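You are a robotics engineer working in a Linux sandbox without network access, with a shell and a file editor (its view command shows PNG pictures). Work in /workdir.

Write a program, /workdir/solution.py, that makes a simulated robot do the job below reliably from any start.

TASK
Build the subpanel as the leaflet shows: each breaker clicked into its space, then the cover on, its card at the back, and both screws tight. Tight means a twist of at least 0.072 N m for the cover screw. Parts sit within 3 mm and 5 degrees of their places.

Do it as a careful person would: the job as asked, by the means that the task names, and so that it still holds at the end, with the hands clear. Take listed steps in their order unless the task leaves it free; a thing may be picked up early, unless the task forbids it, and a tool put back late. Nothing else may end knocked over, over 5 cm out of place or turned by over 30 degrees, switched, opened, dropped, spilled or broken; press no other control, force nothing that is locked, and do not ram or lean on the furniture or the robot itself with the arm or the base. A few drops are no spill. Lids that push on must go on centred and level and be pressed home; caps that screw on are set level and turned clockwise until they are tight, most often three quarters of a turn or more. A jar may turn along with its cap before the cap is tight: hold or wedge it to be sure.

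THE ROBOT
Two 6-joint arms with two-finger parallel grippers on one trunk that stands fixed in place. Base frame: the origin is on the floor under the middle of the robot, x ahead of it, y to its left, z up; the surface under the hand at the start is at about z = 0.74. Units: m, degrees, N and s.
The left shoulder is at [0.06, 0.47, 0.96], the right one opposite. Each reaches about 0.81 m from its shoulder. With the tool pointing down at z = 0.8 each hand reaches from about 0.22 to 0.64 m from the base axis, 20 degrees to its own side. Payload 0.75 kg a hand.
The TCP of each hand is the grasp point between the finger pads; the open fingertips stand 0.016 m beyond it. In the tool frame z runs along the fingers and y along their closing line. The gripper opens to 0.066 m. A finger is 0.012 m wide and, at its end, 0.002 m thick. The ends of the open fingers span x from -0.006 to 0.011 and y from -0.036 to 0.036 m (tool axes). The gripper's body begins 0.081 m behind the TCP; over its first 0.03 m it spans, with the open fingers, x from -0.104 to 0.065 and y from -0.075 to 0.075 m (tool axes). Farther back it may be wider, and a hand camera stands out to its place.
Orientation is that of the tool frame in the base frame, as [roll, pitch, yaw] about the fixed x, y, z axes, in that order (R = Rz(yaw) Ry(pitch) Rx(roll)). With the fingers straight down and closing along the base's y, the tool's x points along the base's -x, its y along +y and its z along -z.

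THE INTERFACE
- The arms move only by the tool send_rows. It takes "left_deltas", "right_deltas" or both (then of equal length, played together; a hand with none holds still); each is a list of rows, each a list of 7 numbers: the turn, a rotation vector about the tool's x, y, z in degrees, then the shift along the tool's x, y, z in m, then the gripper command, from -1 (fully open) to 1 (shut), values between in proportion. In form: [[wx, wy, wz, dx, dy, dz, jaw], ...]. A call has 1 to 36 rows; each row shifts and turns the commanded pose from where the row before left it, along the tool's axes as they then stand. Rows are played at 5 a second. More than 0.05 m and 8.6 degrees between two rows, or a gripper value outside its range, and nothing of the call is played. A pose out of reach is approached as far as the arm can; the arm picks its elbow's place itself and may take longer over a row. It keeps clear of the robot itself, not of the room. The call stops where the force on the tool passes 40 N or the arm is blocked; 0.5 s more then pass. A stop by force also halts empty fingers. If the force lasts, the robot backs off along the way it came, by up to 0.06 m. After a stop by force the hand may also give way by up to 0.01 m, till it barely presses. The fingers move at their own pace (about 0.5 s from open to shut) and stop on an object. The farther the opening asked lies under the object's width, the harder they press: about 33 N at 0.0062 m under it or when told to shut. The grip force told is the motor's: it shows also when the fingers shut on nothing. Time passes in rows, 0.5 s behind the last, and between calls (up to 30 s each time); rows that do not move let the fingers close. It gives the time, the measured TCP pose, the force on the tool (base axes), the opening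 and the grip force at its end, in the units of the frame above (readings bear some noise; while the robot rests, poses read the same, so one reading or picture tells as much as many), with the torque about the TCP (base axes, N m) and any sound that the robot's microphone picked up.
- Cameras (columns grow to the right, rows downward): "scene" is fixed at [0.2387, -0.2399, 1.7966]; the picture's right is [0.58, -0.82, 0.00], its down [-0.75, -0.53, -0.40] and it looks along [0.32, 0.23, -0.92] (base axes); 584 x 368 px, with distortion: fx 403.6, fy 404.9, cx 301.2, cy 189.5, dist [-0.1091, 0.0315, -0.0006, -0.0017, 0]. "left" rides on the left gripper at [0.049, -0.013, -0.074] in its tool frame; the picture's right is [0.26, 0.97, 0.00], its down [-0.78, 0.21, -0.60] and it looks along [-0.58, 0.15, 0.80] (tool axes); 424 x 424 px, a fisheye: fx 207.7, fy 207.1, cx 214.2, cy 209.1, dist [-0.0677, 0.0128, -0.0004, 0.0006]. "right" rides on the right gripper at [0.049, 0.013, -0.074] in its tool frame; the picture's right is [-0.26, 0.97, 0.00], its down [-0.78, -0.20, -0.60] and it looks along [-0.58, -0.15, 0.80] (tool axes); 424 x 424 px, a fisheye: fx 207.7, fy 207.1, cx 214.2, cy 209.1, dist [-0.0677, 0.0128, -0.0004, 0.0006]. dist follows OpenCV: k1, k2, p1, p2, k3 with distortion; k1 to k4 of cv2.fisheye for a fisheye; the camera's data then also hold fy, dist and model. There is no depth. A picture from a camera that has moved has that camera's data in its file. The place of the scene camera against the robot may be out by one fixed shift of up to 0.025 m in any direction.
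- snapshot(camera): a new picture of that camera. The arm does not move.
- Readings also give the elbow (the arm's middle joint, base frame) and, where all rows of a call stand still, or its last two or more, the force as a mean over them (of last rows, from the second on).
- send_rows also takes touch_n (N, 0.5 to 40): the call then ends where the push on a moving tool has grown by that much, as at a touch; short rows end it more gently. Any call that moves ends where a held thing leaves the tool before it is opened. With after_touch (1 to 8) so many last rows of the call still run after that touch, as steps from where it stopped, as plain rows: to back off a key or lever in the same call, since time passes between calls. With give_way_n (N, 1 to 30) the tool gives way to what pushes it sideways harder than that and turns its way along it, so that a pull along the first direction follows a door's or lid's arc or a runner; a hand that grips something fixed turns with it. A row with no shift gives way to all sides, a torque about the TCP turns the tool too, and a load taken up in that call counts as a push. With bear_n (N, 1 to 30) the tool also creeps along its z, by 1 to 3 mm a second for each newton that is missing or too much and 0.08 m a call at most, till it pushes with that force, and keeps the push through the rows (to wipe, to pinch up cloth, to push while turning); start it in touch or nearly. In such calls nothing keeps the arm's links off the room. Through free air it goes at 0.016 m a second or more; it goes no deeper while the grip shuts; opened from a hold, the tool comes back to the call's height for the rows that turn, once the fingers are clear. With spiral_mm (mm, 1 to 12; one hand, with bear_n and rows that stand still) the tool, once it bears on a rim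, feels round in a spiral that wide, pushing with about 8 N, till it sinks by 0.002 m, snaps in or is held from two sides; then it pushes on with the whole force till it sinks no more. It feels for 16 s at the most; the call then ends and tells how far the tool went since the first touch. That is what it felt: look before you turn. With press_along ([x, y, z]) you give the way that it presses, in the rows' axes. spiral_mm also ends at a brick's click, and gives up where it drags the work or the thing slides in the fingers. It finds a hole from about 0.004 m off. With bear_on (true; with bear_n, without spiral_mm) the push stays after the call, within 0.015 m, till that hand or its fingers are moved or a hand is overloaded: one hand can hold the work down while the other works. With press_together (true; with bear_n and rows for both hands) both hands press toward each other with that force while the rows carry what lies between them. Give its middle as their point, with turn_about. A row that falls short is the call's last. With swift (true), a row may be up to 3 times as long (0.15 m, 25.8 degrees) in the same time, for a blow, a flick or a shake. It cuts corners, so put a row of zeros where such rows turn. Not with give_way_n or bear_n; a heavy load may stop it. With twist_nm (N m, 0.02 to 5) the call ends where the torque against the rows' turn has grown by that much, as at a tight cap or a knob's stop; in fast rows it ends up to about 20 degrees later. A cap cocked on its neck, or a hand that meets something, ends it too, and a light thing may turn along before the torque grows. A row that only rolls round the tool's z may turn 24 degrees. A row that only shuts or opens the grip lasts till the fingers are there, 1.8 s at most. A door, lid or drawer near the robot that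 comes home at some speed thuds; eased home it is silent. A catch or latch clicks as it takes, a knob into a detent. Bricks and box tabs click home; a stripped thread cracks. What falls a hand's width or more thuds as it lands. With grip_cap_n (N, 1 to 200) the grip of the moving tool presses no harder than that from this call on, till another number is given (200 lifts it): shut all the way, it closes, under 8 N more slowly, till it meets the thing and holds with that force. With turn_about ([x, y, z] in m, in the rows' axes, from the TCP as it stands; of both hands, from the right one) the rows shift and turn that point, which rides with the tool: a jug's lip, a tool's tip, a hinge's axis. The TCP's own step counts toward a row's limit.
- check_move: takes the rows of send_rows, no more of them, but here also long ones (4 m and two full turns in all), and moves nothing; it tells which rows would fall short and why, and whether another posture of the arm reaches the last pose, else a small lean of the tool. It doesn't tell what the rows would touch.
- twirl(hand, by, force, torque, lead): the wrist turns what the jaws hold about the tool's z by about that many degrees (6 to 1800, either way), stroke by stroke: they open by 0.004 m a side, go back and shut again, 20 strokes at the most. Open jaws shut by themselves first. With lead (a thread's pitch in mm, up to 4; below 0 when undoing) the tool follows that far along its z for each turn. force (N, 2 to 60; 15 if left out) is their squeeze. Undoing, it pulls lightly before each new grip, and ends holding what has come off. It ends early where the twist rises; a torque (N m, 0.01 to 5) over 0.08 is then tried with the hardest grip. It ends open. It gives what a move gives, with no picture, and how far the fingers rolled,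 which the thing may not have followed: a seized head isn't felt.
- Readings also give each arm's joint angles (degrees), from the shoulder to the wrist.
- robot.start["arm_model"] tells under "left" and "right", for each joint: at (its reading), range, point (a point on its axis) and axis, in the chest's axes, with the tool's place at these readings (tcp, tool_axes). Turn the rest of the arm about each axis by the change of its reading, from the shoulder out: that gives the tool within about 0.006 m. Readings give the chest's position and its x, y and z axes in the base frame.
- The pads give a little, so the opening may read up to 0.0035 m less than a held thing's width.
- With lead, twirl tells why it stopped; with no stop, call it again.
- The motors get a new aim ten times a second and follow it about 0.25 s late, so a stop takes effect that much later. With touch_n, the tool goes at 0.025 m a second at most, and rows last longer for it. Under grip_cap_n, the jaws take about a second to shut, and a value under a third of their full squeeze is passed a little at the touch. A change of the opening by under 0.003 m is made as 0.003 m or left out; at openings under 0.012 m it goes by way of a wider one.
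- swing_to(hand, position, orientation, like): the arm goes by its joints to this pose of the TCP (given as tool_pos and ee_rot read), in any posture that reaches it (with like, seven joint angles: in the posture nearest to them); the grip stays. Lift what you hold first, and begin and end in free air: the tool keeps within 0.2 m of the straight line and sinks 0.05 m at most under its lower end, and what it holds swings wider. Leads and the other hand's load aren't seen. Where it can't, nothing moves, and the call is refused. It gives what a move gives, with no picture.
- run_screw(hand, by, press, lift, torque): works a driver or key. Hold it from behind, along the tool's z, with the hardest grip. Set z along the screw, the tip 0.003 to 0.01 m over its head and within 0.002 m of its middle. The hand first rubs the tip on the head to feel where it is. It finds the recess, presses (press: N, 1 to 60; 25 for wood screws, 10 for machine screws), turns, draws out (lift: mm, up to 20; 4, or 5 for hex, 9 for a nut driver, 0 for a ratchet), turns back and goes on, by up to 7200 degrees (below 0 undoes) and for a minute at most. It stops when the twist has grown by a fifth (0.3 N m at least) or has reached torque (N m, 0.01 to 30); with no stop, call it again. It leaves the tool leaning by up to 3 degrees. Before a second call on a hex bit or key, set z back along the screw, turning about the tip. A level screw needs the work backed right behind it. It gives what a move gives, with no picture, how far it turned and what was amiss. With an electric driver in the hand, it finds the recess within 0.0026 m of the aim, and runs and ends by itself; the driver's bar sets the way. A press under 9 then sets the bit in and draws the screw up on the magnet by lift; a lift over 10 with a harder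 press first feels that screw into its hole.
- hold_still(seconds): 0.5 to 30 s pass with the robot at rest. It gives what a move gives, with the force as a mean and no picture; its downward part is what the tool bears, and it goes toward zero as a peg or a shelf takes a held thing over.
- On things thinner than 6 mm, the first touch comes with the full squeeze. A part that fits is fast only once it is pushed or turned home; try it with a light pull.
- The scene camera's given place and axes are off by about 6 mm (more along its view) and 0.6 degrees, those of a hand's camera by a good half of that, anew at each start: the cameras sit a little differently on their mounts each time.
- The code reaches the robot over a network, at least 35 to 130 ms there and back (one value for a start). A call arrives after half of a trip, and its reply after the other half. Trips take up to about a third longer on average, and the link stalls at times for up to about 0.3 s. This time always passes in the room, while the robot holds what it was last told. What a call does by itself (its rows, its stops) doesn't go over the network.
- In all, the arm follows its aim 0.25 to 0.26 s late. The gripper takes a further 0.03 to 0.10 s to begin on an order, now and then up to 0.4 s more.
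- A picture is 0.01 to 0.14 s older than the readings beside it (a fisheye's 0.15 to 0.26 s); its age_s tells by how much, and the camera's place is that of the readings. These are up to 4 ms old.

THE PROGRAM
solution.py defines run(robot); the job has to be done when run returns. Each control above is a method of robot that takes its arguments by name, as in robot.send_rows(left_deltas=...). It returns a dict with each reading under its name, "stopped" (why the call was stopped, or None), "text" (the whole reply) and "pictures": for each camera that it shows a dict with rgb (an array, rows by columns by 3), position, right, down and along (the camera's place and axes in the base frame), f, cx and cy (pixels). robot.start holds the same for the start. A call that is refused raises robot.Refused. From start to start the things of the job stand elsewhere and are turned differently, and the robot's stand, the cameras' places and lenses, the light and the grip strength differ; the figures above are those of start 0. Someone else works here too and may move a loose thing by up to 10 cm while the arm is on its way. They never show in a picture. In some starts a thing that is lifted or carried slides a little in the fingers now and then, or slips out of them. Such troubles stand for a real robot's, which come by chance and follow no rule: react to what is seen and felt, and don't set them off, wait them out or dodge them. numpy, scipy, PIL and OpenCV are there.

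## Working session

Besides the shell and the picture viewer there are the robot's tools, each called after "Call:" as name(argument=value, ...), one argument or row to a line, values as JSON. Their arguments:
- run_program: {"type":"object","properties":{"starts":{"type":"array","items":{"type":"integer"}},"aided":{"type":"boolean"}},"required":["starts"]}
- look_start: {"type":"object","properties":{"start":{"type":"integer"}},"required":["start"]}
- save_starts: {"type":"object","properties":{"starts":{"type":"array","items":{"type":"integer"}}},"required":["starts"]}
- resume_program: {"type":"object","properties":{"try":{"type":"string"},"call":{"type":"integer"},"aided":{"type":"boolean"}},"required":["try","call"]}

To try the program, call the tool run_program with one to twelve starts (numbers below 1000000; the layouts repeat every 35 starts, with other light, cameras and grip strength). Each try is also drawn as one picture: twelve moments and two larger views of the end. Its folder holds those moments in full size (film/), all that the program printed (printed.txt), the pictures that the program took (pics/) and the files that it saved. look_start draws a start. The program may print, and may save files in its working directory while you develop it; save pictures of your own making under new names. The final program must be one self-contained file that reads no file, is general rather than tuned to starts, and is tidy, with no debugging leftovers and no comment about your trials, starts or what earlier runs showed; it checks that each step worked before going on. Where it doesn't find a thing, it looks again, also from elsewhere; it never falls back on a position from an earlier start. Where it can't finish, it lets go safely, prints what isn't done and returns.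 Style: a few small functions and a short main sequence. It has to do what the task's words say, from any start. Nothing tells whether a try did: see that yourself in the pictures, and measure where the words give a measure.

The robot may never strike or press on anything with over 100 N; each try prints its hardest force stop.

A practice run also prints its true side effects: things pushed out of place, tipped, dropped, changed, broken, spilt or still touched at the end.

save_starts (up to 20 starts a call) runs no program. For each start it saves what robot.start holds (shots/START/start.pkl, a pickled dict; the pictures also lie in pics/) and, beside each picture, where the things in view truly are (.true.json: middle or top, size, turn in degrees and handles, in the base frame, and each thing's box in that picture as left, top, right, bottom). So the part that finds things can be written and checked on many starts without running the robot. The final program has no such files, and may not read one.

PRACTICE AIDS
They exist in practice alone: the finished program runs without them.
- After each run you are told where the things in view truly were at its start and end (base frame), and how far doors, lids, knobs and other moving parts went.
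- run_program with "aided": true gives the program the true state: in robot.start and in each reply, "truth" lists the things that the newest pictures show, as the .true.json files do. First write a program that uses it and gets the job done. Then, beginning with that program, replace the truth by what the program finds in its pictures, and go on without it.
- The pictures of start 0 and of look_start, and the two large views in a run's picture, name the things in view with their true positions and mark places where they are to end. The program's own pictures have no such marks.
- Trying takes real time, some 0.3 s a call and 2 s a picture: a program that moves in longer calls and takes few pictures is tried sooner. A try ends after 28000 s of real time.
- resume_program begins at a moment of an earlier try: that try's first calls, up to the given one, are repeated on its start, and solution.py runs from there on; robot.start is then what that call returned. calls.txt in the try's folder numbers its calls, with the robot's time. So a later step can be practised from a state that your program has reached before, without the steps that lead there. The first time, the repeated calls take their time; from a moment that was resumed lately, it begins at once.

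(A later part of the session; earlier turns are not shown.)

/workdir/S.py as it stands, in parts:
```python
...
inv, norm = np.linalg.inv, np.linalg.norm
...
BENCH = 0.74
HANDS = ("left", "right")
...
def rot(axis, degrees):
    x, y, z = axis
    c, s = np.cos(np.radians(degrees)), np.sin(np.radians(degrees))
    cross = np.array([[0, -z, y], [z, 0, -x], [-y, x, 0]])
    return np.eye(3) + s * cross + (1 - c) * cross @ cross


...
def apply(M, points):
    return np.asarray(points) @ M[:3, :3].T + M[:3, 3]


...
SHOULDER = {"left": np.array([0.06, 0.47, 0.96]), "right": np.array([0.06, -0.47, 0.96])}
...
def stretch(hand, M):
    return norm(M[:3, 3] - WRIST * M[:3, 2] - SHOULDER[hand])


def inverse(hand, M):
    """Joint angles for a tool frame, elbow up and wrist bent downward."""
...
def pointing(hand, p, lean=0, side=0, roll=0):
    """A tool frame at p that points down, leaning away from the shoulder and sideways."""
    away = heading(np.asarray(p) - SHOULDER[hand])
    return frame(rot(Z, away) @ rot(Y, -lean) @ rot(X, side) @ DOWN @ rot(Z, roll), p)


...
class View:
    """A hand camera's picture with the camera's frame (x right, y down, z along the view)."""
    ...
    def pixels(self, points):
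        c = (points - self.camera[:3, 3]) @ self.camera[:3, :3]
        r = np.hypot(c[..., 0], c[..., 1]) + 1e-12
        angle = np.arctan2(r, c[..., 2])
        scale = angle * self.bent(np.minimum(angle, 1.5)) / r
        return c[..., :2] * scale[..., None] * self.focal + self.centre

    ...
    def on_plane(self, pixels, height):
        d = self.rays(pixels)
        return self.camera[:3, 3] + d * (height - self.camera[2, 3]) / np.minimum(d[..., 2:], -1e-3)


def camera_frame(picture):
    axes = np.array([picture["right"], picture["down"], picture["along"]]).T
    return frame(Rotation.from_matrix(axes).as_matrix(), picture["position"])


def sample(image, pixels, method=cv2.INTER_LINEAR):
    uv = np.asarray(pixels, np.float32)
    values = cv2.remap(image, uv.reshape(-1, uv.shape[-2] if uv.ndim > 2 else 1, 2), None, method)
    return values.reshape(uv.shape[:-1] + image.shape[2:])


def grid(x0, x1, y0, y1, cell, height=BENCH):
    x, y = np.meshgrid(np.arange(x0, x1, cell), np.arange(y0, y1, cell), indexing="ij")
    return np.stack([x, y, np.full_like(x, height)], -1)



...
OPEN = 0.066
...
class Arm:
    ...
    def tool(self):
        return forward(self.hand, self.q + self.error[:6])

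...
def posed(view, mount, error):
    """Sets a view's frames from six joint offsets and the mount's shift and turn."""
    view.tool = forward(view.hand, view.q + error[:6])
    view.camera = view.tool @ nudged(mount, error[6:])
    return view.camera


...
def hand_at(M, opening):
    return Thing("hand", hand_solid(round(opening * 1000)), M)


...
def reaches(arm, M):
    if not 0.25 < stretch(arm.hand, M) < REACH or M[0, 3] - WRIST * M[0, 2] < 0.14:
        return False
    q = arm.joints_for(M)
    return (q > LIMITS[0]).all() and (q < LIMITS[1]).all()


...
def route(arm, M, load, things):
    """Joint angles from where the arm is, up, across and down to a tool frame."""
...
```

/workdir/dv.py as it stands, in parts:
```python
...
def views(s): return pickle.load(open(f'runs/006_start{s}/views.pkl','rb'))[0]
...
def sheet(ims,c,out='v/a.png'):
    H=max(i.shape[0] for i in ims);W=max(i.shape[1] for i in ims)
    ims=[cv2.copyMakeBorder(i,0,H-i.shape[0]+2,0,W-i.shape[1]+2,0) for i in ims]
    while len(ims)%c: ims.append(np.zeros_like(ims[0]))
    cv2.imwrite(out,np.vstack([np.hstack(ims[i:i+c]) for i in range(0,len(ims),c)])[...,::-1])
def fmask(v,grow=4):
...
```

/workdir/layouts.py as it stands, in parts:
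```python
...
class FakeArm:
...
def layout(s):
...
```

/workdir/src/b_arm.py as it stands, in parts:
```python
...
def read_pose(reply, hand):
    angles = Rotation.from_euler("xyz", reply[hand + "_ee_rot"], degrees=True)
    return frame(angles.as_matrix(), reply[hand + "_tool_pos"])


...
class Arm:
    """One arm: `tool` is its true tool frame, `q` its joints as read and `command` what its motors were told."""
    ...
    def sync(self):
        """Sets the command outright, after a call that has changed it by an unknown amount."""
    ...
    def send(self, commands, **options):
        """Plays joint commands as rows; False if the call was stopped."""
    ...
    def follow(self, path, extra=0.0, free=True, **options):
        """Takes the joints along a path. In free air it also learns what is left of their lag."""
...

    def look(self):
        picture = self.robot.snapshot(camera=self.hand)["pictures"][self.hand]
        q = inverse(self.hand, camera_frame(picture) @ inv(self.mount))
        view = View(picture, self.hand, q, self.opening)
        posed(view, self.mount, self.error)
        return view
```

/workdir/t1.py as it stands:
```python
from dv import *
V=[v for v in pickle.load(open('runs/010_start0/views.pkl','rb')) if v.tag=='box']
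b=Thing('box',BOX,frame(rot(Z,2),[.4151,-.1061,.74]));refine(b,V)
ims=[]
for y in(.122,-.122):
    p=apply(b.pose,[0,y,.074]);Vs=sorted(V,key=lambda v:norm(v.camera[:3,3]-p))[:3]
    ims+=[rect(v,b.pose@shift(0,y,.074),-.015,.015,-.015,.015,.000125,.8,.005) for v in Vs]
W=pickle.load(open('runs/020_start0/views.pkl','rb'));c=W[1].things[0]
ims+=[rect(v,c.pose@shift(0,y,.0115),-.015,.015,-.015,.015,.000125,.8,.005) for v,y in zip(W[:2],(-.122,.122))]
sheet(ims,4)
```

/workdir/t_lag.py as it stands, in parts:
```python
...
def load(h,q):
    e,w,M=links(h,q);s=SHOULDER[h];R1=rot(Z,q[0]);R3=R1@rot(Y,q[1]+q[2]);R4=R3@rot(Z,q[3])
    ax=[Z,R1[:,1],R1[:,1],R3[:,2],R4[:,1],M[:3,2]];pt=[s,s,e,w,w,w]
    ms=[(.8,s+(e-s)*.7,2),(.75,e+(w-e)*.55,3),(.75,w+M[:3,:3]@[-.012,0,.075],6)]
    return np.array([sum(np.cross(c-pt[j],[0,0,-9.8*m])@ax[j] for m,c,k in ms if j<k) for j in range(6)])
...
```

```bash
cd /workdir && cat dv.py layouts.py sv.py zv.py build.py solution.py t_cal.py; ls runs shots/0 shots/0/pics; cat shots/0/pics/*scene.true.json | head -c 2500
```

```text
import pickle
from S import *
np.set_printoptions(precision=4,suppress=True,linewidth=170)
def views(s): return pickle.load(open(f'runs/006_start{s}/views.pkl','rb'))[0]
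def zoom(v,pts,half,sc,segs=(),gamma=1.):
    c=np.round(v.pixels(np.asarray(pts,float).reshape(-1,3)).mean(0)).astype(int)
    im=cv2.warpAffine(v.rgb,np.array([[sc,0,(half-c[0])*sc],[0,sc,(half-c[1])*sc]],float),(2*half*sc,2*half*sc),flags=cv2.INTER_CUBIC)
    im=(255*(im/255.)**gamma).astype(np.uint8)
    for a,b in segs:
        uv=(v.pixels(np.linspace(a,b,12))-c+half)*sc
        cv2.polylines(im,[np.round(uv*16).astype(np.int32)],False,(0,255,0),1,cv2.LINE_AA,4)
    return im
def rect(v,M,x0,x1,y0,y1,res,gamma=1.,tick=.01):
    x,y=np.meshgrid(np.arange(x0,x1,res),np.arange(y1,y0,-res))
    im=sample(v.rgb,v.pixels(apply(M,np.stack([x,y,0*x],-1))),cv2.INTER_CUBIC)
    im=(255*(im/255.)**gamma).astype(np.uint8)
    if tick:
      for a in np.arange(np.ceil(x0/tick)*tick,x1,tick):
        for b in np.arange(np.ceil(y0/tick)*tick,y1,tick):
            cv2.circle(im,(round((a-x0)/res),round((y1-b)/res)),2 if abs(a)<1e-6 or abs(b)<1e-6 else 1,(0,255,0),-1)
    return im
def sheet(ims,c,out='v/a.png'):
    H=max(i.shape[0] for i in ims);W=max(i.shape[1] for i in ims)
    ims=[cv2.copyMakeBorder(i,0,H-i.shape[0]+2,0,W-i.shape[1]+2,0) for i in ims]
    while len(ims)%c: ims.append(np.zeros_like(ims[0]))
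    cv2.imwrite(out,np.vstack([np.hstack(ims[i:i+c]) for i in range(0,len(ims),c)])[...,::-1])
def fmask(v,grow=4):
    m=np.zeros(v.rgb.shape[:2],np.uint8)
    for s in(1,-1):
        w=v.opening/2
        P=np.array([[.003+a*hw,s*(w+t*b),z] for z,hw,t in((.0165,.006,.002),(-.05,.03,.024),(-.075,.03,.024)) for a in(1,-1) for b in(0,1)])
        Q=np.concatenate([np.linspace(a,b,6) for a in P for b in P])
        cv2.fillConvexPoly(m,cv2.convexHull(v.pixels(apply(v.tool,Q)).round().astype(np.int32)),1)
    m=cv2.dilate(m,np.ones((2*grow+1,)*2));y,x=np.mgrid[:424,:424]
    return (m==0)&(np.hypot(x-v.centre[0],y-v.centre[1])<205)
def ortho(Vs,M,x0,x1,y0,y1,res,gamma=1.,tick=.01,med=False):
    x,y=np.meshgrid(np.arange(x0,x1,res),np.arange(y1,y0,-res));P=apply(M,np.stack([x,y,0*x],-1));I=[];W=[]
    for v in Vs:
        uv=v.pixels(P);I.append(sample(v.rgb,uv,cv2.INTER_CUBIC).astype(np.float32));W.append(sample(fmask(v).astype(np.float32),uv)/norm(P-v.camera[:3,3],axis=-1)**3)
    I=np.array(I);W=np.array(W)[...,None];im=(I*W).sum(0)/(W.sum(0)+1e-6)
    im=(255*np.clip(im/255.,0,1)**gamma).astype(np.uint8)
    if tick:
      for a in np.arange(np.ceil(x0/tick)*tick,x1,tick):
        for b in np.arange(np.ceil(y0/tick)*tick,y1,tick):
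            cv2.circle(im,(round((a-x0)/res),round((y1-b)/res)),1 if abs(a)<1e-6 or abs(b)<1e-6 else 0,(0,255,0),-1)
    return im
def overlay(v,ths,half=None,sc=3,gamma=.7,others=(),at=None):
    t=ths[0];c=np.round(v.pixels(t.middle if at is None else np.array(at))).astype(int)
    if half is None: half=int(207*t.solid.radius/norm(t.middle-v.camera[:3,3])*1.1)+6;sc=max(1,round(150/half))
    im=cv2.warpAffine(v.rgb,np.array([[sc,0,(half-c[0])*sc],[0,sc,(half-c[1])*sc]],float),(2*half*sc,2*half*sc),flags=cv2.INTER_CUBIC)
    im=(255*(im/255.)**gamma).astype(np.uint8)
    for t in ths:
        P,n,_=outline(t,v,[o for o in list(ths)+list(others) if o is not t])
        for u in (v.pixels(P)-c+half)*sc: cv2.circle(im,tuple(np.round(u).astype(int).tolist()),1 if sc>1 else 0,(0,255,0) ,-1)
    return im
def lying(x,y,yaw,side,w):
    # yaw: heading of the breaker's top
    return frame(rot(Z,yaw+90*side)@rot(X,90*side),[x,y,BENCH+w/2])@shift(0,0,-.04)
"""true layouts as Things, for offline planner tests"""
from dv import *
import json,glob
class FakeArm:
    def __init__(s,h,err=None): s.hand=h;s.error=np.zeros(12) if err is None else err
    def joints_for(s,M): return inverse(s.hand,M)-s.error[:6]
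def layout(s):
    T={}
    for f in glob.glob(f'shots/{s}/pics/*.true.json'):
        for t in json.load(open(f))['things']: T[(t['name'],tuple(t['centre']))]=t
    th=[]
    for t in T.values():
        c=np.array(t['centre']);n=t['name']
        if 'breaker' in n:
            col='green' if 'double' in n else 'red'
            th.append(Thing(col,breaker_solid(col),lying(c[0],c[1],t['yaw']+180,-1,t['size'][0]) if t['tilt']>45 else frame(rot(Z,t['yaw']+90),[c[0],c[1],.74])))
        elif n=='panel cover': th.append(Thing('cover',COVER,frame(rot(Z,t['yaw']+90),[c[0],c[1],.74])))
        elif 'box' in n: th.append(Thing('box',BOX,frame(rot(Z,t['yaw']+90),[c[0],c[1],.74])))
        elif 'driver' in n: th.append(Thing('driver',DRIVER,frame(rot(Z,t['yaw']+180)@rot(Y,90),c)))
        elif 'holder' in n: th.append(Thing('holder',HOLDER,frame(rot(Z,t['yaw']+90),[c[0],c[1],.74])))
    return th
from dv import *
import sys
V=pickle.load(open(f'runs/{sys.argv[1]}/views.pkl','rb'))
sel=[v for v in V if any(k in v.tag for k in sys.argv[3:])] if len(sys.argv)>3 else V
ims=[]
for v in sel:
    im=v.rgb.copy()
    for t in getattr(v,'things',[])[:1]:
        P,n,_=outline(t,v,v.things[1:])
        for u in v.pixels(P): cv2.circle(im,tuple(np.round(u).astype(int).tolist()),0,(0,255,0),-1)
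    cv2.putText(im,v.tag,(3,14),0,.5,(255,255,0));ims.append(im)
sheet(ims,int(sys.argv[2]))
"""zoomed views round the fingertips: zv.py RUN cols half scale tags..."""
from dv import *
import sys
V=pickle.load(open(f'runs/{sys.argv[1]}/views.pkl','rb'));half,sc=int(sys.argv[3]),int(sys.argv[4]);ims=[]
for v in V:
    if len(sys.argv)>5 and not any(v.tag.startswith(k) for k in sys.argv[5:]): continue
    th=getattr(v,'things',None);at=th[0].middle if th and th[0].solid.radius<.07 else apply(v.tool,[.003,0,.02])
    im=overlay(v,th[:1],half,sc,.7,th[1:],at) if th else zoom(v,at,half,sc,gamma=.7)
    cv2.putText(im,v.tag,(3,14),0,.5,(255,255,0));ims.append(im)
sheet(ims,int(sys.argv[2]))
import glob,sys
src=''.join(open(f).read() for f in sorted(glob.glob('/workdir/src/*.py')))
open('/workdir/S.py','w').write(src)
import sys; sys.path.insert(0,'/workdir')
from ex import *
def run(robot):
    L,R=resumed(robot,-1,1,0)
    W=pickle.load(open('/workdir/runs/020_start0/views.pkl','rb'));v=[v for v in W if v.tag=='over2'][0];G=inv(v.things[0].pose)@v.tool
    cover=[t for t in v.things if t.name=='cover'][0]
    T=frame(frame(rot(Z,heading(v.things[0].pose[:3,0])))[:3,:3],apply(cover.pose,[0,-.122,.0115])+[-.0012,0,0])
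    u=unit((T@G)[:3,2]*[1,1,0]);w=np.cross(Z,u);log(u,w)
    def tip(): p=(R.tool@inv(G))[:3,3]-T[:3,3];return (np.array([p@u,p@w,p[2]])*1000).round(1)
    def rest(): R.send([R.command]*3)
    for s in (-5,0,.5,-.5,1,-1,1.5,-1.5,.25,-.25,.75,-.75,2,-2,0,0):
        M=shift(*(u*s/1000))@T@G
        R.line(up(M,.004),.002,free=False);R.line(up(M,.002),.002);rest();R.settle(up(M,.002),.4,4);a=tip()
        R.line(up(M,-.002),.001,free=False);b=tip();f=R.force[2]
        if b[2]<-1.2: R.line(up(M,-.004),.001,free=False)
        c=tip();f2=R.force[2];q=R.command
        R.send([q+[0,0,0,0,0,d] for d in 4*np.sin(np.radians(np.arange(20,361,20)))]+[q]);d=tip()
        if d[2]<-3: R.line(up(M,-.007),.001,free=False)
        log(s,a,b,f,c,f2,'swept',d,R.force[2],'end',tip(),[(t['centre'],t['tilt']) for t in robot.snapshot(camera='right')['truth'] if t['name']=='cover screw' and t['centre'][0]<.4])
        R.line(up(R.tool,.003-tip()[2]/1000),.002,free=False)
import pickle,time,sys
from S import *
np.set_printoptions(precision=2,suppress=True,linewidth=170)
def tpose(r,h): return frame(Rotation.from_euler('xyz',r[h+'_ee_rot'],degrees=True).as_matrix(),r[h+'_tool_pos'])
def load(run,s):
    st=pickle.load(open(f'shots/{s}/start.pkl','rb'))
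    mounts={h:inv(tpose(st,h))@camera_frame(st['pictures'][h]) for h in HANDS}
    V=[]
    for x in pickle.load(open(run+'/log.pkl','rb')):
        if x[0]=='snap' and x[1]!='scene':
            h=x[1];p=x[2]['pictures'][h];v=View(p,h,inverse(h,camera_frame(p)@inv(mounts[h])),x[3][h+'_width']);v.tag=x[4];V.append(v)
    return V,mounts
if __name__=='__main__':
  for s in [0,1,2]:
    V,mounts=load(f'runs/006_start{s}',s);print(mounts['left'][:3].ravel()*1000) 
    A=[v for v in V if v.tag=='a'];E=[]
    for k in range(3):
        t=time.time();err={h:np.zeros(12) for h in HANDS};sup=calibrate(A[k::3],mounts,err);E.append(err)
        print(time.time()-t,sup.min(),sup.mean())
        for h in HANDS: print(h,err[h]*np.r_[[1]*6,[1e3]*3,[1]*3])
    for h,sg in (('left',1),('right',-1)):
        for M in [pointing(h,[.45,sg*.1,.8]),pointing(h,[.45,sg*.3,.76],40,0,90)]:
            q=inverse(h,M);g=np.array([gap(M,forward(h,q+e[h][:6])) for e in E]);print('   tcp spread',g.std(0)*[1e3,1e3,1e3,1,1,1])
    err={h:np.mean([e[h] for e in E],0) for h in HANDS}
    for v in V: posed(v,mounts[v.hand],err[v.hand])
    pickle.dump((V,mounts,err),open(f'runs/006_start{s}/views.pkl','wb'))
runs:
003_start1
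004_start0
005_start3
006_start0
006_start1
006_start2
007_start0
008_start0
008_start1
009_start0
010_start0
011_start0
012_start0
013_start0
014_start0
015_start0
016_start0
017_start0
018_start0
019_start0
020_start0
021_start0
022_start0
023_start0
024_start0
025_start0

shots/0:
pics
start.pkl

shots/0/pics:
000_left.json
000_left.png
000_left.true.json
000_right.json
000_right.png
000_right.true.json
000_scene.json
000_scene.png
000_scene.true.json
{"time_s": 0.0, "things": [{"name": "panel cover", "centre": [0.714, 0.253, 0.756], "size": [0.278, 0.168, 0.033], "yaw": -107.0, "tilt": 0, "foot_top_z": [0.74, 0.773], "box": [211, 79, 310, 171]}, {"name": "double breaker", "centre": [0.686, -0.311, 0.765], "size": [0.05, 0.076, 0.083], "yaw": -64.0, "tilt": 90, "foot_top_z": [0.74, 0.79], "box": [404, 213, 439, 248]}, {"name": "single breaker", "centre": [0.526, 0.136, 0.752], "size": [0.025, 0.076, 0.083], "yaw": 10.0, "tilt": 90, "foot_top_z": [0.74, 0.765], "box": [237, 171, 270, 205]}, {"name": "single breaker", "centre": [0.524, -0.308, 0.752], "size": [0.025, 0.076, 0.083], "yaw": -4.0, "tilt": 90, "foot_top_z": [0.74, 0.765], "box": [372, 259, 411, 298]}, {"name": "single breaker", "centre": [0.415, 0.16, 0.752], "size": [0.025, 0.076, 0.083], "yaw": -102.0, "tilt": 90, "foot_top_z": [0.74, 0.765], "box": [205, 200, 240, 236]}, {"name": "single breaker", "centre": [0.529, -0.392, 0.782], "size": [0.025, 0.076, 0.083], "yaw": -98.0, "tilt": 0, "foot_top_z": [0.74, 0.823], "box": [406, 279, 436, 312]}, {"name": "single breaker", "centre": [0.532, 0.278, 0.752], "size": [0.025, 0.076, 0.083], "yaw": -2.0, "tilt": 90, "foot_top_z": [0.74, 0.765], "box": [200, 143, 233, 176]}, {"name": "single breaker", "centre": [0.549, -0.47, 0.752], "size": [0.025, 0.076, 0.083],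 "yaw": 169.0, "tilt": 90, "foot_top_z": [0.74, 0.765], "box": [427, 292, 466, 331]}, {"name": "panel screwdriver", "centre": [0.465, -0.1, 0.755], "size": [0.204, 0.034, 0.031], "yaw": -112.0, "tilt": 0, "foot_top_z": [0.74, 0.771], "handles": [[0.485, -0.048, 0.755]], "box": [290, 227, 332, 288]}, {"name": "subpanel box", "centre": [0.62, -0.1, 0.777], "size": [0.27, 0.16, 0.074], "yaw": -90.0, "tilt": 0, "foot_top_z": [0.74, 0.814], "box": [283, 152, 403, 260]}]}
```

View /workdir/start0/pics/000_scene.png

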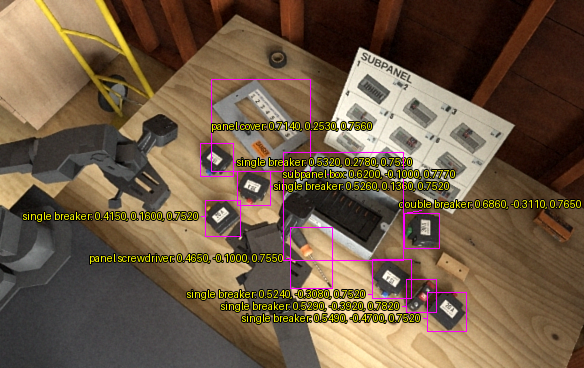

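```bash
cd /workdir && cat > top.py <<'E'
from layouts import *
COL={'green':(0,160,0),'red':(200,60,60),'blue':(60,60,220),'yellow':(200,170,0),'cover':(150,150,170),'box':(90,90,90),'driver':(255,130,0),'holder':(170,120,60),'screw':(0,0,0)}
def top(th,sc=250,title=''):
    im=np.full((int(.72*sc),int(1.3*sc),3),240,np.uint8)
    px=lambda p:np.stack([(.6-p[...,1])*sc,(.88-p[...,0])*sc],-1)
    for h in HANDS:
        for r in(.55,.7): cv2.circle(im,tuple(px(SHOULDER[h]).round().astype(int).tolist()),int(r*sc),(200,220,200),1)
    for t in th:
        h=cv2.convexHull((px(apply(t.pose,t.solid.corners))*8).round().astype(np.int32));cv2.fillConvexPoly(im,h,COL.get(t.name,(0,0,0)),cv2.LINE_AA,3)
        if t.name in('green','red','blue','yellow','cover'):
            p=apply(t.pose,[0,0,.075] if t.name!='cover' else [-.05,0,.03]);cv2.circle(im,tuple(px(p).round().astype(int).tolist()),2,(0,0,0),-1)
    cv2.putText(im,title,(2,12),0,.45,(0,0,0));return im
if __name__=='__main__':
    sheet([top(layout(s),220,str(s)) for s in range(35)],5)
    A={}
    for s in range(35):
        for t in layout(s): A.setdefault(t.name,[]).append(t.middle)
    for k,v in A.items(): print(k,len(v),np.min(v,0),np.max(v,0))
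E
python3 top.py
```

```text
cover 35 [0.609  0.196  0.7558] [0.741  0.424  0.7558]
green 35 [ 0.5545 -0.3713  0.765 ] [ 0.6945 -0.1704  0.7805]
red 210 [ 0.2758 -0.5742  0.7525] [0.604  0.4267 0.7805]
driver 34 [ 0.385 -0.179  0.755] [0.479 0.057 0.755]
box 31 [ 0.57   -0.15    0.7771] [0.62   0.05   0.7771]
holder 10 [ 0.6    -0.43    0.7495] [ 0.6    -0.28    0.7495]
```

View /workdir/v/a.png

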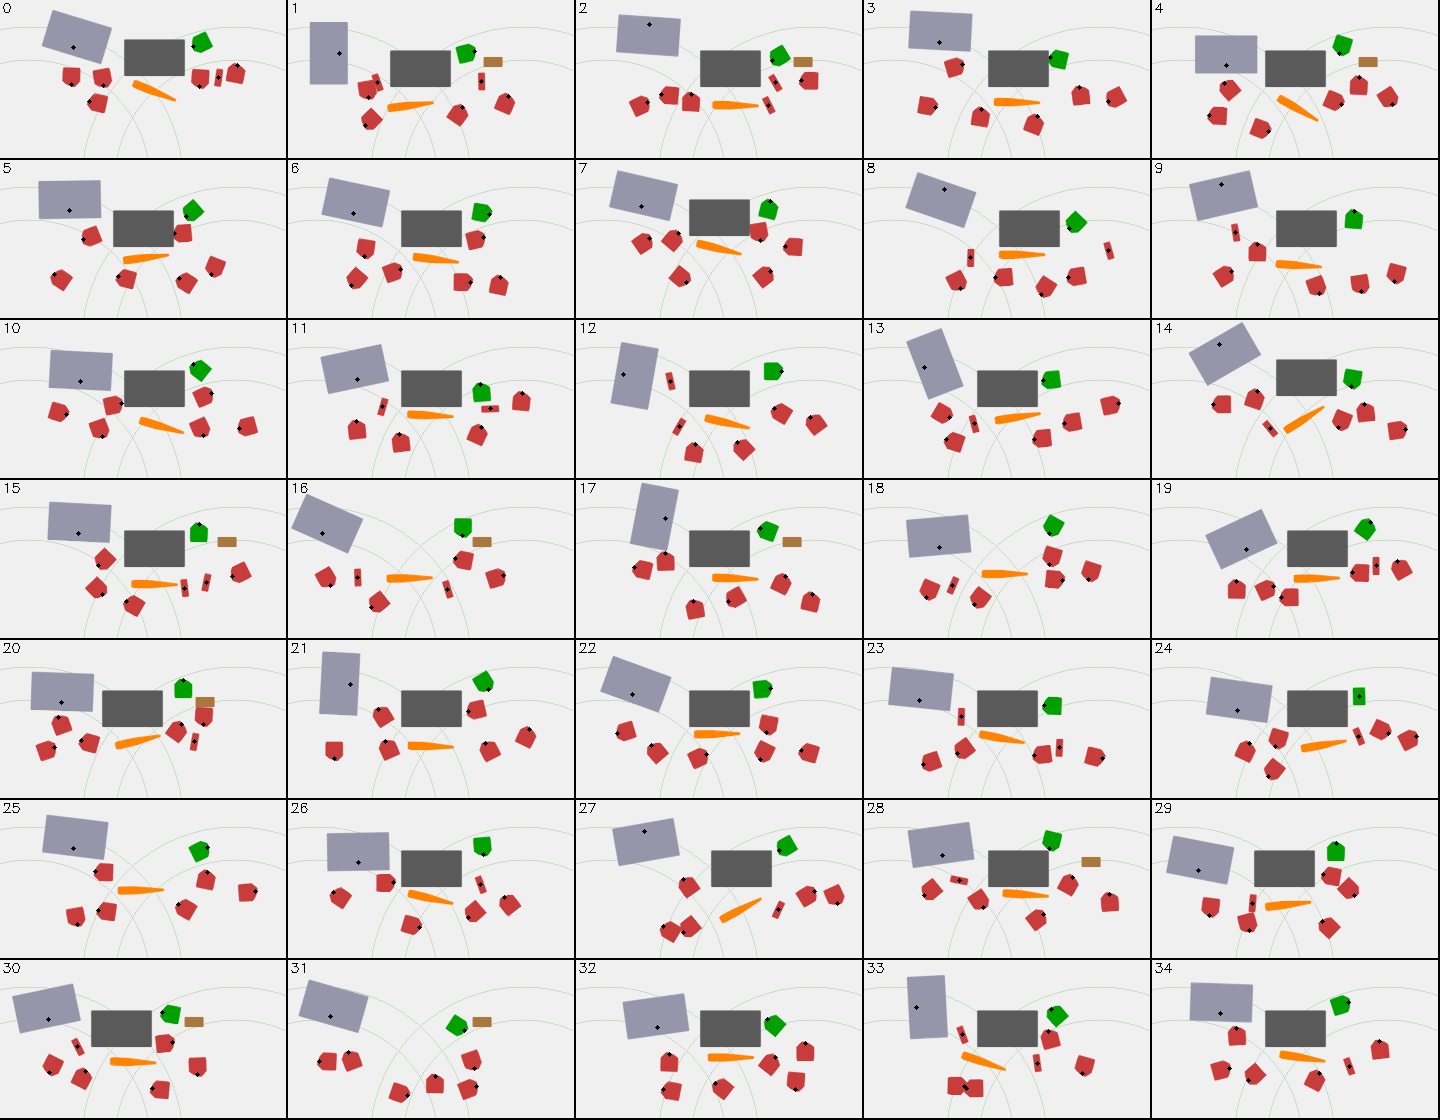

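```bash
cd /workdir && cat > /tmp/a.py <<'E'
from dv import *
V=views(0)
for v in V:
    if v.hand=='right': print(v.tag,v.q.round(0),v.tool[:3,3].round(2),v.camera[:3,3].round(2),v.on_plane(v.centre,BENCH).round(2))
E
PYTHONPATH=. python3 /tmp/a.py; cat runs/006_start0/calls.txt | head -20; ls runs/006_start0
```

```text
1 3.6 s send_rows
2 8.0 s send_rows
3 8.1 s snapshot
4 11.4 s send_rows
5 11.5 s snapshot
6 13.7 s send_rows
7 13.8 s snapshot
8 17.7 s send_rows
9 17.8 s snapshot
10 21.3 s send_rows
11 21.4 s snapshot
12 23.5 s send_rows
13 23.6 s snapshot
14 25.8 s send_rows
15 25.9 s snapshot
16 27.0 s send_rows
17 28.4 s send_rows
18 28.5 s snapshot
19 29.6 s send_rows
20 31.0 s send_rows
calls.txt
film
film.png
log.pkl
mosaic.png
pics
printed.txt
sfm.pkl
solution.py
views.pklTraceback (most recent call last):
  File "/tmp/a.py", line 1, in <module>
    from dv import *
  File "/workdir/dv.py", line 2, in <module>
    from S import *
  File "/workdir/S.py", line 5, in <module>
    import cv2
ModuleNotFoundError: No module named 'cv2'
```

```bash
cd /workdir && echo $PYTHONPATH; cp /tmp/a.py t1.py; python3 t1.py; cat runs/006_start0/solution.py
```

```text
a [ -5.   9. 112.  36.  65. -51.] [ 0.44 -0.39  0.93] [ 0.38 -0.44  0.98] [ 0.66 -0.2   0.74]
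a [ 29.  -1. 116. -10.  56. -12.] [ 0.39 -0.31  0.94] [ 0.33 -0.34  1.  ] [ 0.59 -0.22  0.74]
a [ 15. -16. 125.  20.  59.  47.] [ 0.34 -0.33  0.99] [ 0.3  -0.32  1.06] [ 0.49 -0.38  0.74]
a [ 23. -12. 122.  33.  50. -34.] [ 0.36 -0.25  1.  ] [ 0.3  -0.31  1.04] [0.84 0.2  0.74]
a [ 27.   4. 108.  23.  75. -35.] [ 0.33 -0.24  0.96] [ 0.31 -0.3   1.02] [ 0.41 -0.05  0.74]
a [ 21.  16.  83.  -6.  89. -26.] [ 0.45 -0.34  0.99] [ 0.42 -0.36  1.07] [ 0.58 -0.26  0.74]
b [ 21.  16.  83.  -6.  89. -25.] [ 0.45 -0.34  0.99] [ 0.42 -0.36  1.07] [ 0.58 -0.26  0.74]
b [ 21.  18.  82.  -7.  89. -25.] [ 0.46 -0.34  0.98] [ 0.42 -0.35  1.06] [ 0.58 -0.27  0.74]
a [61. 39. 55. -9. 96. 20.] [ 0.33 -0.04  0.94] [ 0.28 -0.05  1.02] [ 0.47 -0.    0.74]
a [29. 34. 66. 17. 57. 40.] [ 0.55 -0.13  0.94] [ 0.49 -0.14  1.01] [ 0.76 -0.12  0.74]
a [ 41.  13. 103.  24.  53.  83.] [ 0.35 -0.13  0.93] [ 0.34 -0.12  1.02] [ 0.4  -0.17  0.74]
a [ 30.  24.  75. -10.  89. 102.] [ 0.46 -0.27  0.97] [ 0.46 -0.21  1.03] [ 0.48 -0.52  0.74]
a [ 63.  21.  76.  -8.  74. 105.] [ 0.3  -0.03  0.99] [ 0.26 -0.    1.06] [ 0.48 -0.16  0.74]
a [58. 32. 68.  5. 80. 98.] [ 0.31 -0.02  0.94] [0.29 0.01 1.01] [ 0.38 -0.12  0.74]
b [58. 32. 68.  6. 81. 98.] [ 0.31 -0.03  0.94] [0.28 0.01 1.01] [ 0.37 -0.13  0.74]
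b [58. 34. 67.  5. 80. 98.] [ 0.31 -0.02  0.92] [0.29 0.01 1.  ] [ 0.38 -0.12  0.74]
a [18. 34. 73. 28. 89. 76.] [ 0.46 -0.23  0.92] [ 0.48 -0.22  1.  ] [ 0.43 -0.28  0.74]
a [ 40.  27.  83. -36.  81. 127.] [ 0.48 -0.27  0.93] [ 0.46 -0.19  0.97] [ 0.57 -0.77  0.74]
a [ 46.  15.  86. -14.  89.  80.] [ 0.37 -0.21  0.99] [ 0.33 -0.16  1.05] [ 0.56 -0.46  0.74]
a [52. 31. 63.  6. 89.  7.] [ 0.35 -0.06  0.97] [ 0.32 -0.09  1.05] [0.47 0.05 0.74]
a [ 10.   2. 117.  33.  68. -75.] [ 0.36 -0.31  0.94] [ 0.34 -0.38  0.98] [0.47 0.06 0.74]
a [  40.   11.   97.   12.   72. -111.] [ 0.35 -0.17  0.96] [ 0.39 -0.22  1.02] [0.17 0.02 0.74]
b [  40.   12.   96.   13.   73. -111.] [ 0.34 -0.17  0.96] [ 0.39 -0.22  1.02] [0.16 0.02 0.74]
b [  40.   13.   96.   12.   72. -112.] [ 0.35 -0.17  0.95] [ 0.39 -0.22  1.01] [0.18 0.01 0.74]
a [ 44.   8. 102.   2.  60. -90.] [ 0.35 -0.17  0.95] [ 0.37 -0.22  1.02] [0.28 0.02 0.74]
a [ 16.  10. 104.  39.  63. -78.] [ 0.43 -0.25  0.96] [ 0.41 -0.32  1.  ] [0.62 0.37 0.74]
a [  46.   32.   56.   31.   98. -108.] [ 0.32 -0.04  1.02] [ 0.39 -0.09  1.06] [-0.33  0.41  0.74]
a [ 15.  24.  76.  13. 105. -73.] [ 0.43 -0.32  0.98] [ 0.45 -0.38  1.05] [ 0.35 -0.08  0.74]
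a [ 46.  21.  88.  11.  76. -90.] [ 0.33 -0.13  0.93] [ 0.37 -0.18  0.99] [0.2  0.04 0.74]
a [ 18.  41.  57.  36. 100. -74.] [ 0.49 -0.21  0.96] [ 0.51 -0.28  1.  ] [0.38 0.38 0.74]
b [ 18.  40.  57.  36. 100. -74.] [ 0.49 -0.21  0.96] [ 0.5  -0.28  1.  ] [0.37 0.38 0.74]
b [ 17.  43.  56.  36. 100. -74.] [ 0.49 -0.21  0.94] [ 0.51 -0.29  0.98] [0.39 0.33 0.74]
a [  6.  -7. 128.  22.  58. -54.] [ 0.35 -0.37  0.93] [ 0.31 -0.42  0.98] [ 0.52 -0.18  0.74]
a [ 20.  29.  83. -14.  95. -14.] [ 0.44 -0.38  0.91] [ 0.43 -0.37  0.99] [ 0.49 -0.39  0.74]
a [ 3. 20. 96. 16. 98. 45.] [ 0.38 -0.39  0.93] [ 0.4  -0.38  1.02] [ 0.34 -0.45  0.74]
a [ 26.  36.  50.  -8. 113.  68.] [ 0.48 -0.28  1.  ] [ 0.47 -0.22  1.07] [ 0.55 -0.53  0.74]
a [ 22.  33.  58. -25. 101.  -2.] [ 0.53 -0.37  0.99] [ 0.49 -0.34  1.06] [ 0.73 -0.45  0.74]
a [61. 29. 70.  1. 79. 84.] [ 0.3  -0.02  0.95] [ 0.26 -0.    1.02] [ 0.43 -0.1   0.74]
b [61. 29. 69.  1. 80. 84.] [ 0.3  -0.02  0.95] [0.26 0.   1.03] [ 0.43 -0.1   0.74]
b [60. 32. 68.  1. 79. 84.] [ 0.3  -0.02  0.93] [0.27 0.   1.01] [ 0.42 -0.1   0.74]
a [ 37.  34.  66. -32.  92.  70.] [ 0.5  -0.26  0.96] [ 0.46 -0.2   1.  ] [ 0.83 -0.68  0.74]
a [20. 35. 58.  1. 93. 81.] [ 0.53 -0.29  0.96] [ 0.52 -0.24  1.03] [ 0.56 -0.44  0.74]
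a [46. 23. 78.  6. 92. -3.] [ 0.34 -0.14  0.96] [ 0.32 -0.17  1.04] [ 0.41 -0.06  0.74]
a [ 22.  20.  87.  15.  89. -91.] [ 0.41 -0.27  0.95] [ 0.44 -0.33  1.01] [ 0.3  -0.02  0.74]
jaw [29. 20. 87. 10. 91. 28.] [ 0.38 -0.24  0.95] [ 0.36 -0.24  1.03] [ 0.45 -0.27  0.74]
jaw [29. 20. 87. 10. 91. 28.] [ 0.38 -0.24  0.95] [ 0.36 -0.24  1.03] [ 0.45 -0.27  0.74]
jaw [29. 20. 87. 10. 91. 28.] [ 0.38 -0.24  0.95] [ 0.36 -0.24  1.03] [ 0.45 -0.27  0.74]
jaw [29. 20. 87. 10. 91. 28.] [ 0.38 -0.24  0.95] [ 0.36 -0.24  1.03] [ 0.45 -0.27  0.74]
jaw [29. 20. 87. 10. 91. 28.] [ 0.38 -0.24  0.95] [ 0.36 -0.24  1.03] [ 0.45 -0.27  0.74]
jaw [29. 20. 87. 10. 91. 28.] [ 0.38 -0.24  0.95] [ 0.36 -0.24  1.03] [ 0.45 -0.27  0.74]
import sys; sys.path.insert(0,'/workdir')
from lib import *
def run(robot):
    d=Dev(robot);rng=np.random.default_rng(1)
    d.go('left',tool([0.25,0.6,1.05],30));d.go('right',tool([0.25,-0.6,1.05],-30));d.snap('scene')
    for h,sg in [('right',-1),('left',1)]:
        n=0;q0=None
        while n<34:
            p=[rng.uniform(.3,.56),sg*rng.uniform(-.05,.42),rng.uniform(.91,1.02)]
            M=T(expr([rng.uniform(-35,35),rng.uniform(-20,35),0])@tool(p,azim(h,p),0,rng.uniform(-110,110))[:3,:3],p)
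            q=ik(h,M)
            if q is None or stretch(h,M)>.585 or not 25<q[4]<120 or abs(q[3])>70 or abs(q[5])>150: continue
            if q0 is not None and np.abs(q-q0).max()>90: continue
            q0=q;n+=1
            d.go(h,M,still=2);d.snap(h,'a')
            if n%6==0:
                for s in [1,-1]:
                    d.go(h,fk(h,q+s*np.array([3,-3,3,4,4,5])));d.go(h,M,still=2);d.snap(h,'b')
        d.go(h,tool([.38,sg*.25,.95],0,-20))
        for j in [-1,-.6,-.2,.2,.6,1]:
            d.go(h,d.cmd[h],jaw=j,still=2);d.snap(h,'jaw')
        d.go(h,tool([0.25,sg*0.6,1.05],sg*30),jaw=-1)
    d.save()
```

```bash
cd /workdir && cat > t1.py <<'E'
from dv import *
from layouts import FakeArm
SURVEY = ((-8, 0.36, 0.96, -10, 15, 0), (15, 0.32, 0.98, -15, -20, 45), (52, 0.42, 0.97, -10, 0, 85),
          (55, 0.55, 0.93, 15, 20, 115), (33, 0.65, 0.92, 35, 0, 160), (3, 0.65, 0.92, 35, 0, 160),
          (12, 0.50, 0.94, 5, -25, 70), (25, 0.50, 0.92, -5, 0, 0), (55, 0.49, 0.96, -5, -10, -20),
          (35, 0.40, 0.95, 10, 25, -70), (0, 0.50, 0.94, 15, -20, -105), (18, 0.65, 0.92, 35, 0, -160))
V0,m,err=pickle.load(open('runs/006_start0/views.pkl','rb'))
P=grid(.2,.9,-.72,.62,.005);C=np.zeros(P.shape[:2]);import copy
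for h,s in(('right',1),('left',-1)):
    for az,r,z,le,si,ro in SURVEY:
        p=SHOULDER[h]*[1,1,0]+r*rot(Z,s*az)[:,0]+z*Z;M=pointing(h,p,le,s*si,s*ro);q=inverse(h,M)
        v=copy.copy([v for v in V0 if v.hand==h][0]);v.q=q;posed(v,m[h],np.zeros(12))
        if s>0: print(q.round(0),round(stretch(h,M),3),v.camera[:3,3].round(2),v.on_plane(v.centre,BENCH).round(2),round(hand_at(M,OPEN).lowest,3),reaches(FakeArm(h),M))
        a=P-v.camera[:3,3];C+=sample(fmask(v).astype(np.float32),v.pixels(P))*(np.hypot(a[...,0],a[...,1])<-1.1*a[...,2])
im=cv2.applyColorMap(np.clip(C*25,0,255).astype(np.uint8)[::-1,::-1],cv2.COLORMAP_JET);cv2.imwrite('v/a.png',cv2.resize(im,None,fx=3,fy=3,interpolation=0))
print(C[::-1,::-1][::10,::14].round().astype(int))
E
python3 t1.py
```

```text
[-15.  10.  98.  14.  84.  -9.] 0.44 [ 0.38 -0.52  1.04] [ 0.53 -0.52  0.74] 0.935 True
[ 25.   6. 102. -17.  91.  55.] 0.425 [ 0.34 -0.33  1.04] [ 0.5  -0.65  0.74] 0.95 True
[52. 20. 80.  0. 90. 85.] 0.499 [ 0.29 -0.09  1.04] [ 0.42 -0.31  0.74] 0.948 True
[47. 33. 70. 24. 67. 97.] 0.528 [ 0.37 -0.01  1.02] [ 0.39 -0.06  0.74] 0.91 True
[ 33.  41.  61.  -0.  43. 160.] 0.55 [ 0.6  -0.11  1.01] [ 0.6  -0.13  0.74] 0.898 True
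[  3.  41.  61.   0.  43. 160.] 0.55 [ 0.71 -0.43  1.01] [ 0.7  -0.45  0.74] 0.898 True
[ 22.  30.  74. -26.  77.  87.] 0.517 [ 0.53 -0.29  0.99] [ 0.67 -0.73  0.74] 0.919 True
[25. 35. 65.  0. 85.  0.] 0.541 [ 0.47 -0.26  1.  ] [ 0.63 -0.24  0.74] 0.903 True
[ 59.  32.  63. -10.  91. -16.] 0.545 [ 0.31 -0.1   1.04] [0.44 0.03 0.74] 0.939 True
[ 22.   8. 105.  29.  66. -97.] 0.414 [ 0.4  -0.32  0.99] [0.34 0.18 0.74] 0.93 True
[  9.  23.  85. -25.  63. -84.] 0.484 [ 0.54 -0.49  1.02] [ 0.61 -0.4   0.74] 0.918 True
[  18.   41.   61.    0.   43. -160.] 0.55 [ 0.68 -0.3   1.  ] [ 0.66 -0.2   0.74] 0.898 True
[[ 1  1  1  2  2  2  1  2  0  0  1  1  2  2  2  2  1  1  1  0]
 [ 1  2  3  2  2  2  3  2  1  2  2  2  3  2  2  2  2  1  1  0]
 [ 1  1  3  2  2  2  3  2  3  2  3  3  2  3  2  3  2  1  1  0]
 [ 1  1  3  3  3  3  2  3  3  2  3  3  3  4  3  3  3  1  1  1]
 [ 2  3  4  3  2  4  3  4  2  2  2  5  4  3  2  4  3  2  1  1]
 [ 2  3  5  3  2  3  4  4  2  2  2  5  4  3  2  4  4  2  2  1]
 [ 2  4  5  4  2  4  8  6  2  2  2  7  6  5  3  5  5  3  2  1]
 [ 3  5  5  4  4  6  8  8  2  1  5  7  8  6  4  5  5  4  1  1]
 [ 3  6  4  4  7 11  8  9  5  3  7  9 10  8  4  4  6  4  1  1]
 [ 2  5  5  5  6 10 10  7  8  8  7  8 10  9  6  4  5  3  1  0]
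 [ 3  3  3  5  6 10  9  7  8  7  7  7  8 10  4  4  3  3  3  1]
 [ 2  3  3  2  4  6  8  7  6  6  6  7  9  7  3  3  2  3  2  1]
 [ 2  2  2  2  3  5  4  4  3  4  4  4  5  4  2  2  2  2  2  1]
 [ 2  2  2  3  3  4  4  4  4  4  4  4  4  3  3  2  2  2  1  1]]
```

```bash
cd /workdir && python3 - <<'E'
import re
s=open('src/b_arm.py').read()
old=s[s.index('    def look(self):'):]
new='''    def picture(self):
        return self.robot.snapshot(camera=self.hand)["pictures"][self.hand]

    def view(self, picture):
        view = View(picture, self.hand, inverse(self.hand, camera_frame(picture) @ inv(self.mount)), self.opening)
        posed(view, self.mount, self.error)
        return view

    def rest(self):
        self.send([self.command] * 3)

    def look(self):
        return self.view(self.picture())
'''
open('src/b_arm.py','w').write(s.replace(old,new))
E
python3 build.py
cat > solution.py <<'E'
import sys; sys.path.insert(0,'/workdir')
from ex import *
SURVEY = ((-8, 0.36, 0.96, -10, 15, 0), (15, 0.32, 0.98, -15, -20, 45), (52, 0.42, 0.97, -10, 0, 85),
          (55, 0.55, 0.93, 15, 20, 115), (36, 0.65, 0.92, 35, 0, 160), (5, 0.65, 0.92, 35, 0, 160),
          (12, 0.50, 0.94, 5, -25, 70), (25, 0.52, 0.92, -5, 0, 0), (52, 0.52, 0.96, -5, -10, -20),
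          (35, 0.40, 0.95, 10, 25, -70), (0, 0.50, 0.94, 15, -20, -105), (18, 0.65, 0.92, 35, 0, -160))
def park(a): a.follow(route(a,pointing(a.hand,SHOULDER[a.hand]*[1,1.1,0]+[.26,0,1.02],0),[],[]))
def run(robot):
    A={h:Arm(robot,h) for h in HANDS};D=[];T={}
    for a in A.values(): a.sync();park(a)
    for h,s in(('right',1),('left',-1)):
        a=A[h]
        for az,r,z,le,si,ro in SURVEY:
            p=SHOULDER[h]*[1,1,0]+r*rot(Z,s*az)[:,0]+z*Z;M=pointing(h,p,le,s*si,s*ro)
            ok=a.follow(route(a,M,[],[]));a.rest();rep=robot.snapshot(camera=h)
            if not ok: print('stop',h,az,a.reply['stopped'])
            for t in rep.get('truth',[]): T[t['name'],tuple(t['centre'])]=t
            D.append((h,rep['pictures'][h],read_pose(a.reply,h),a.opening))
        park(a)
    pickle.dump((D,list(T.values()),robot.snapshot(camera='scene')['pictures']['scene']),open('survey.pkl','wb'))
E
```

```text
(no output)
```

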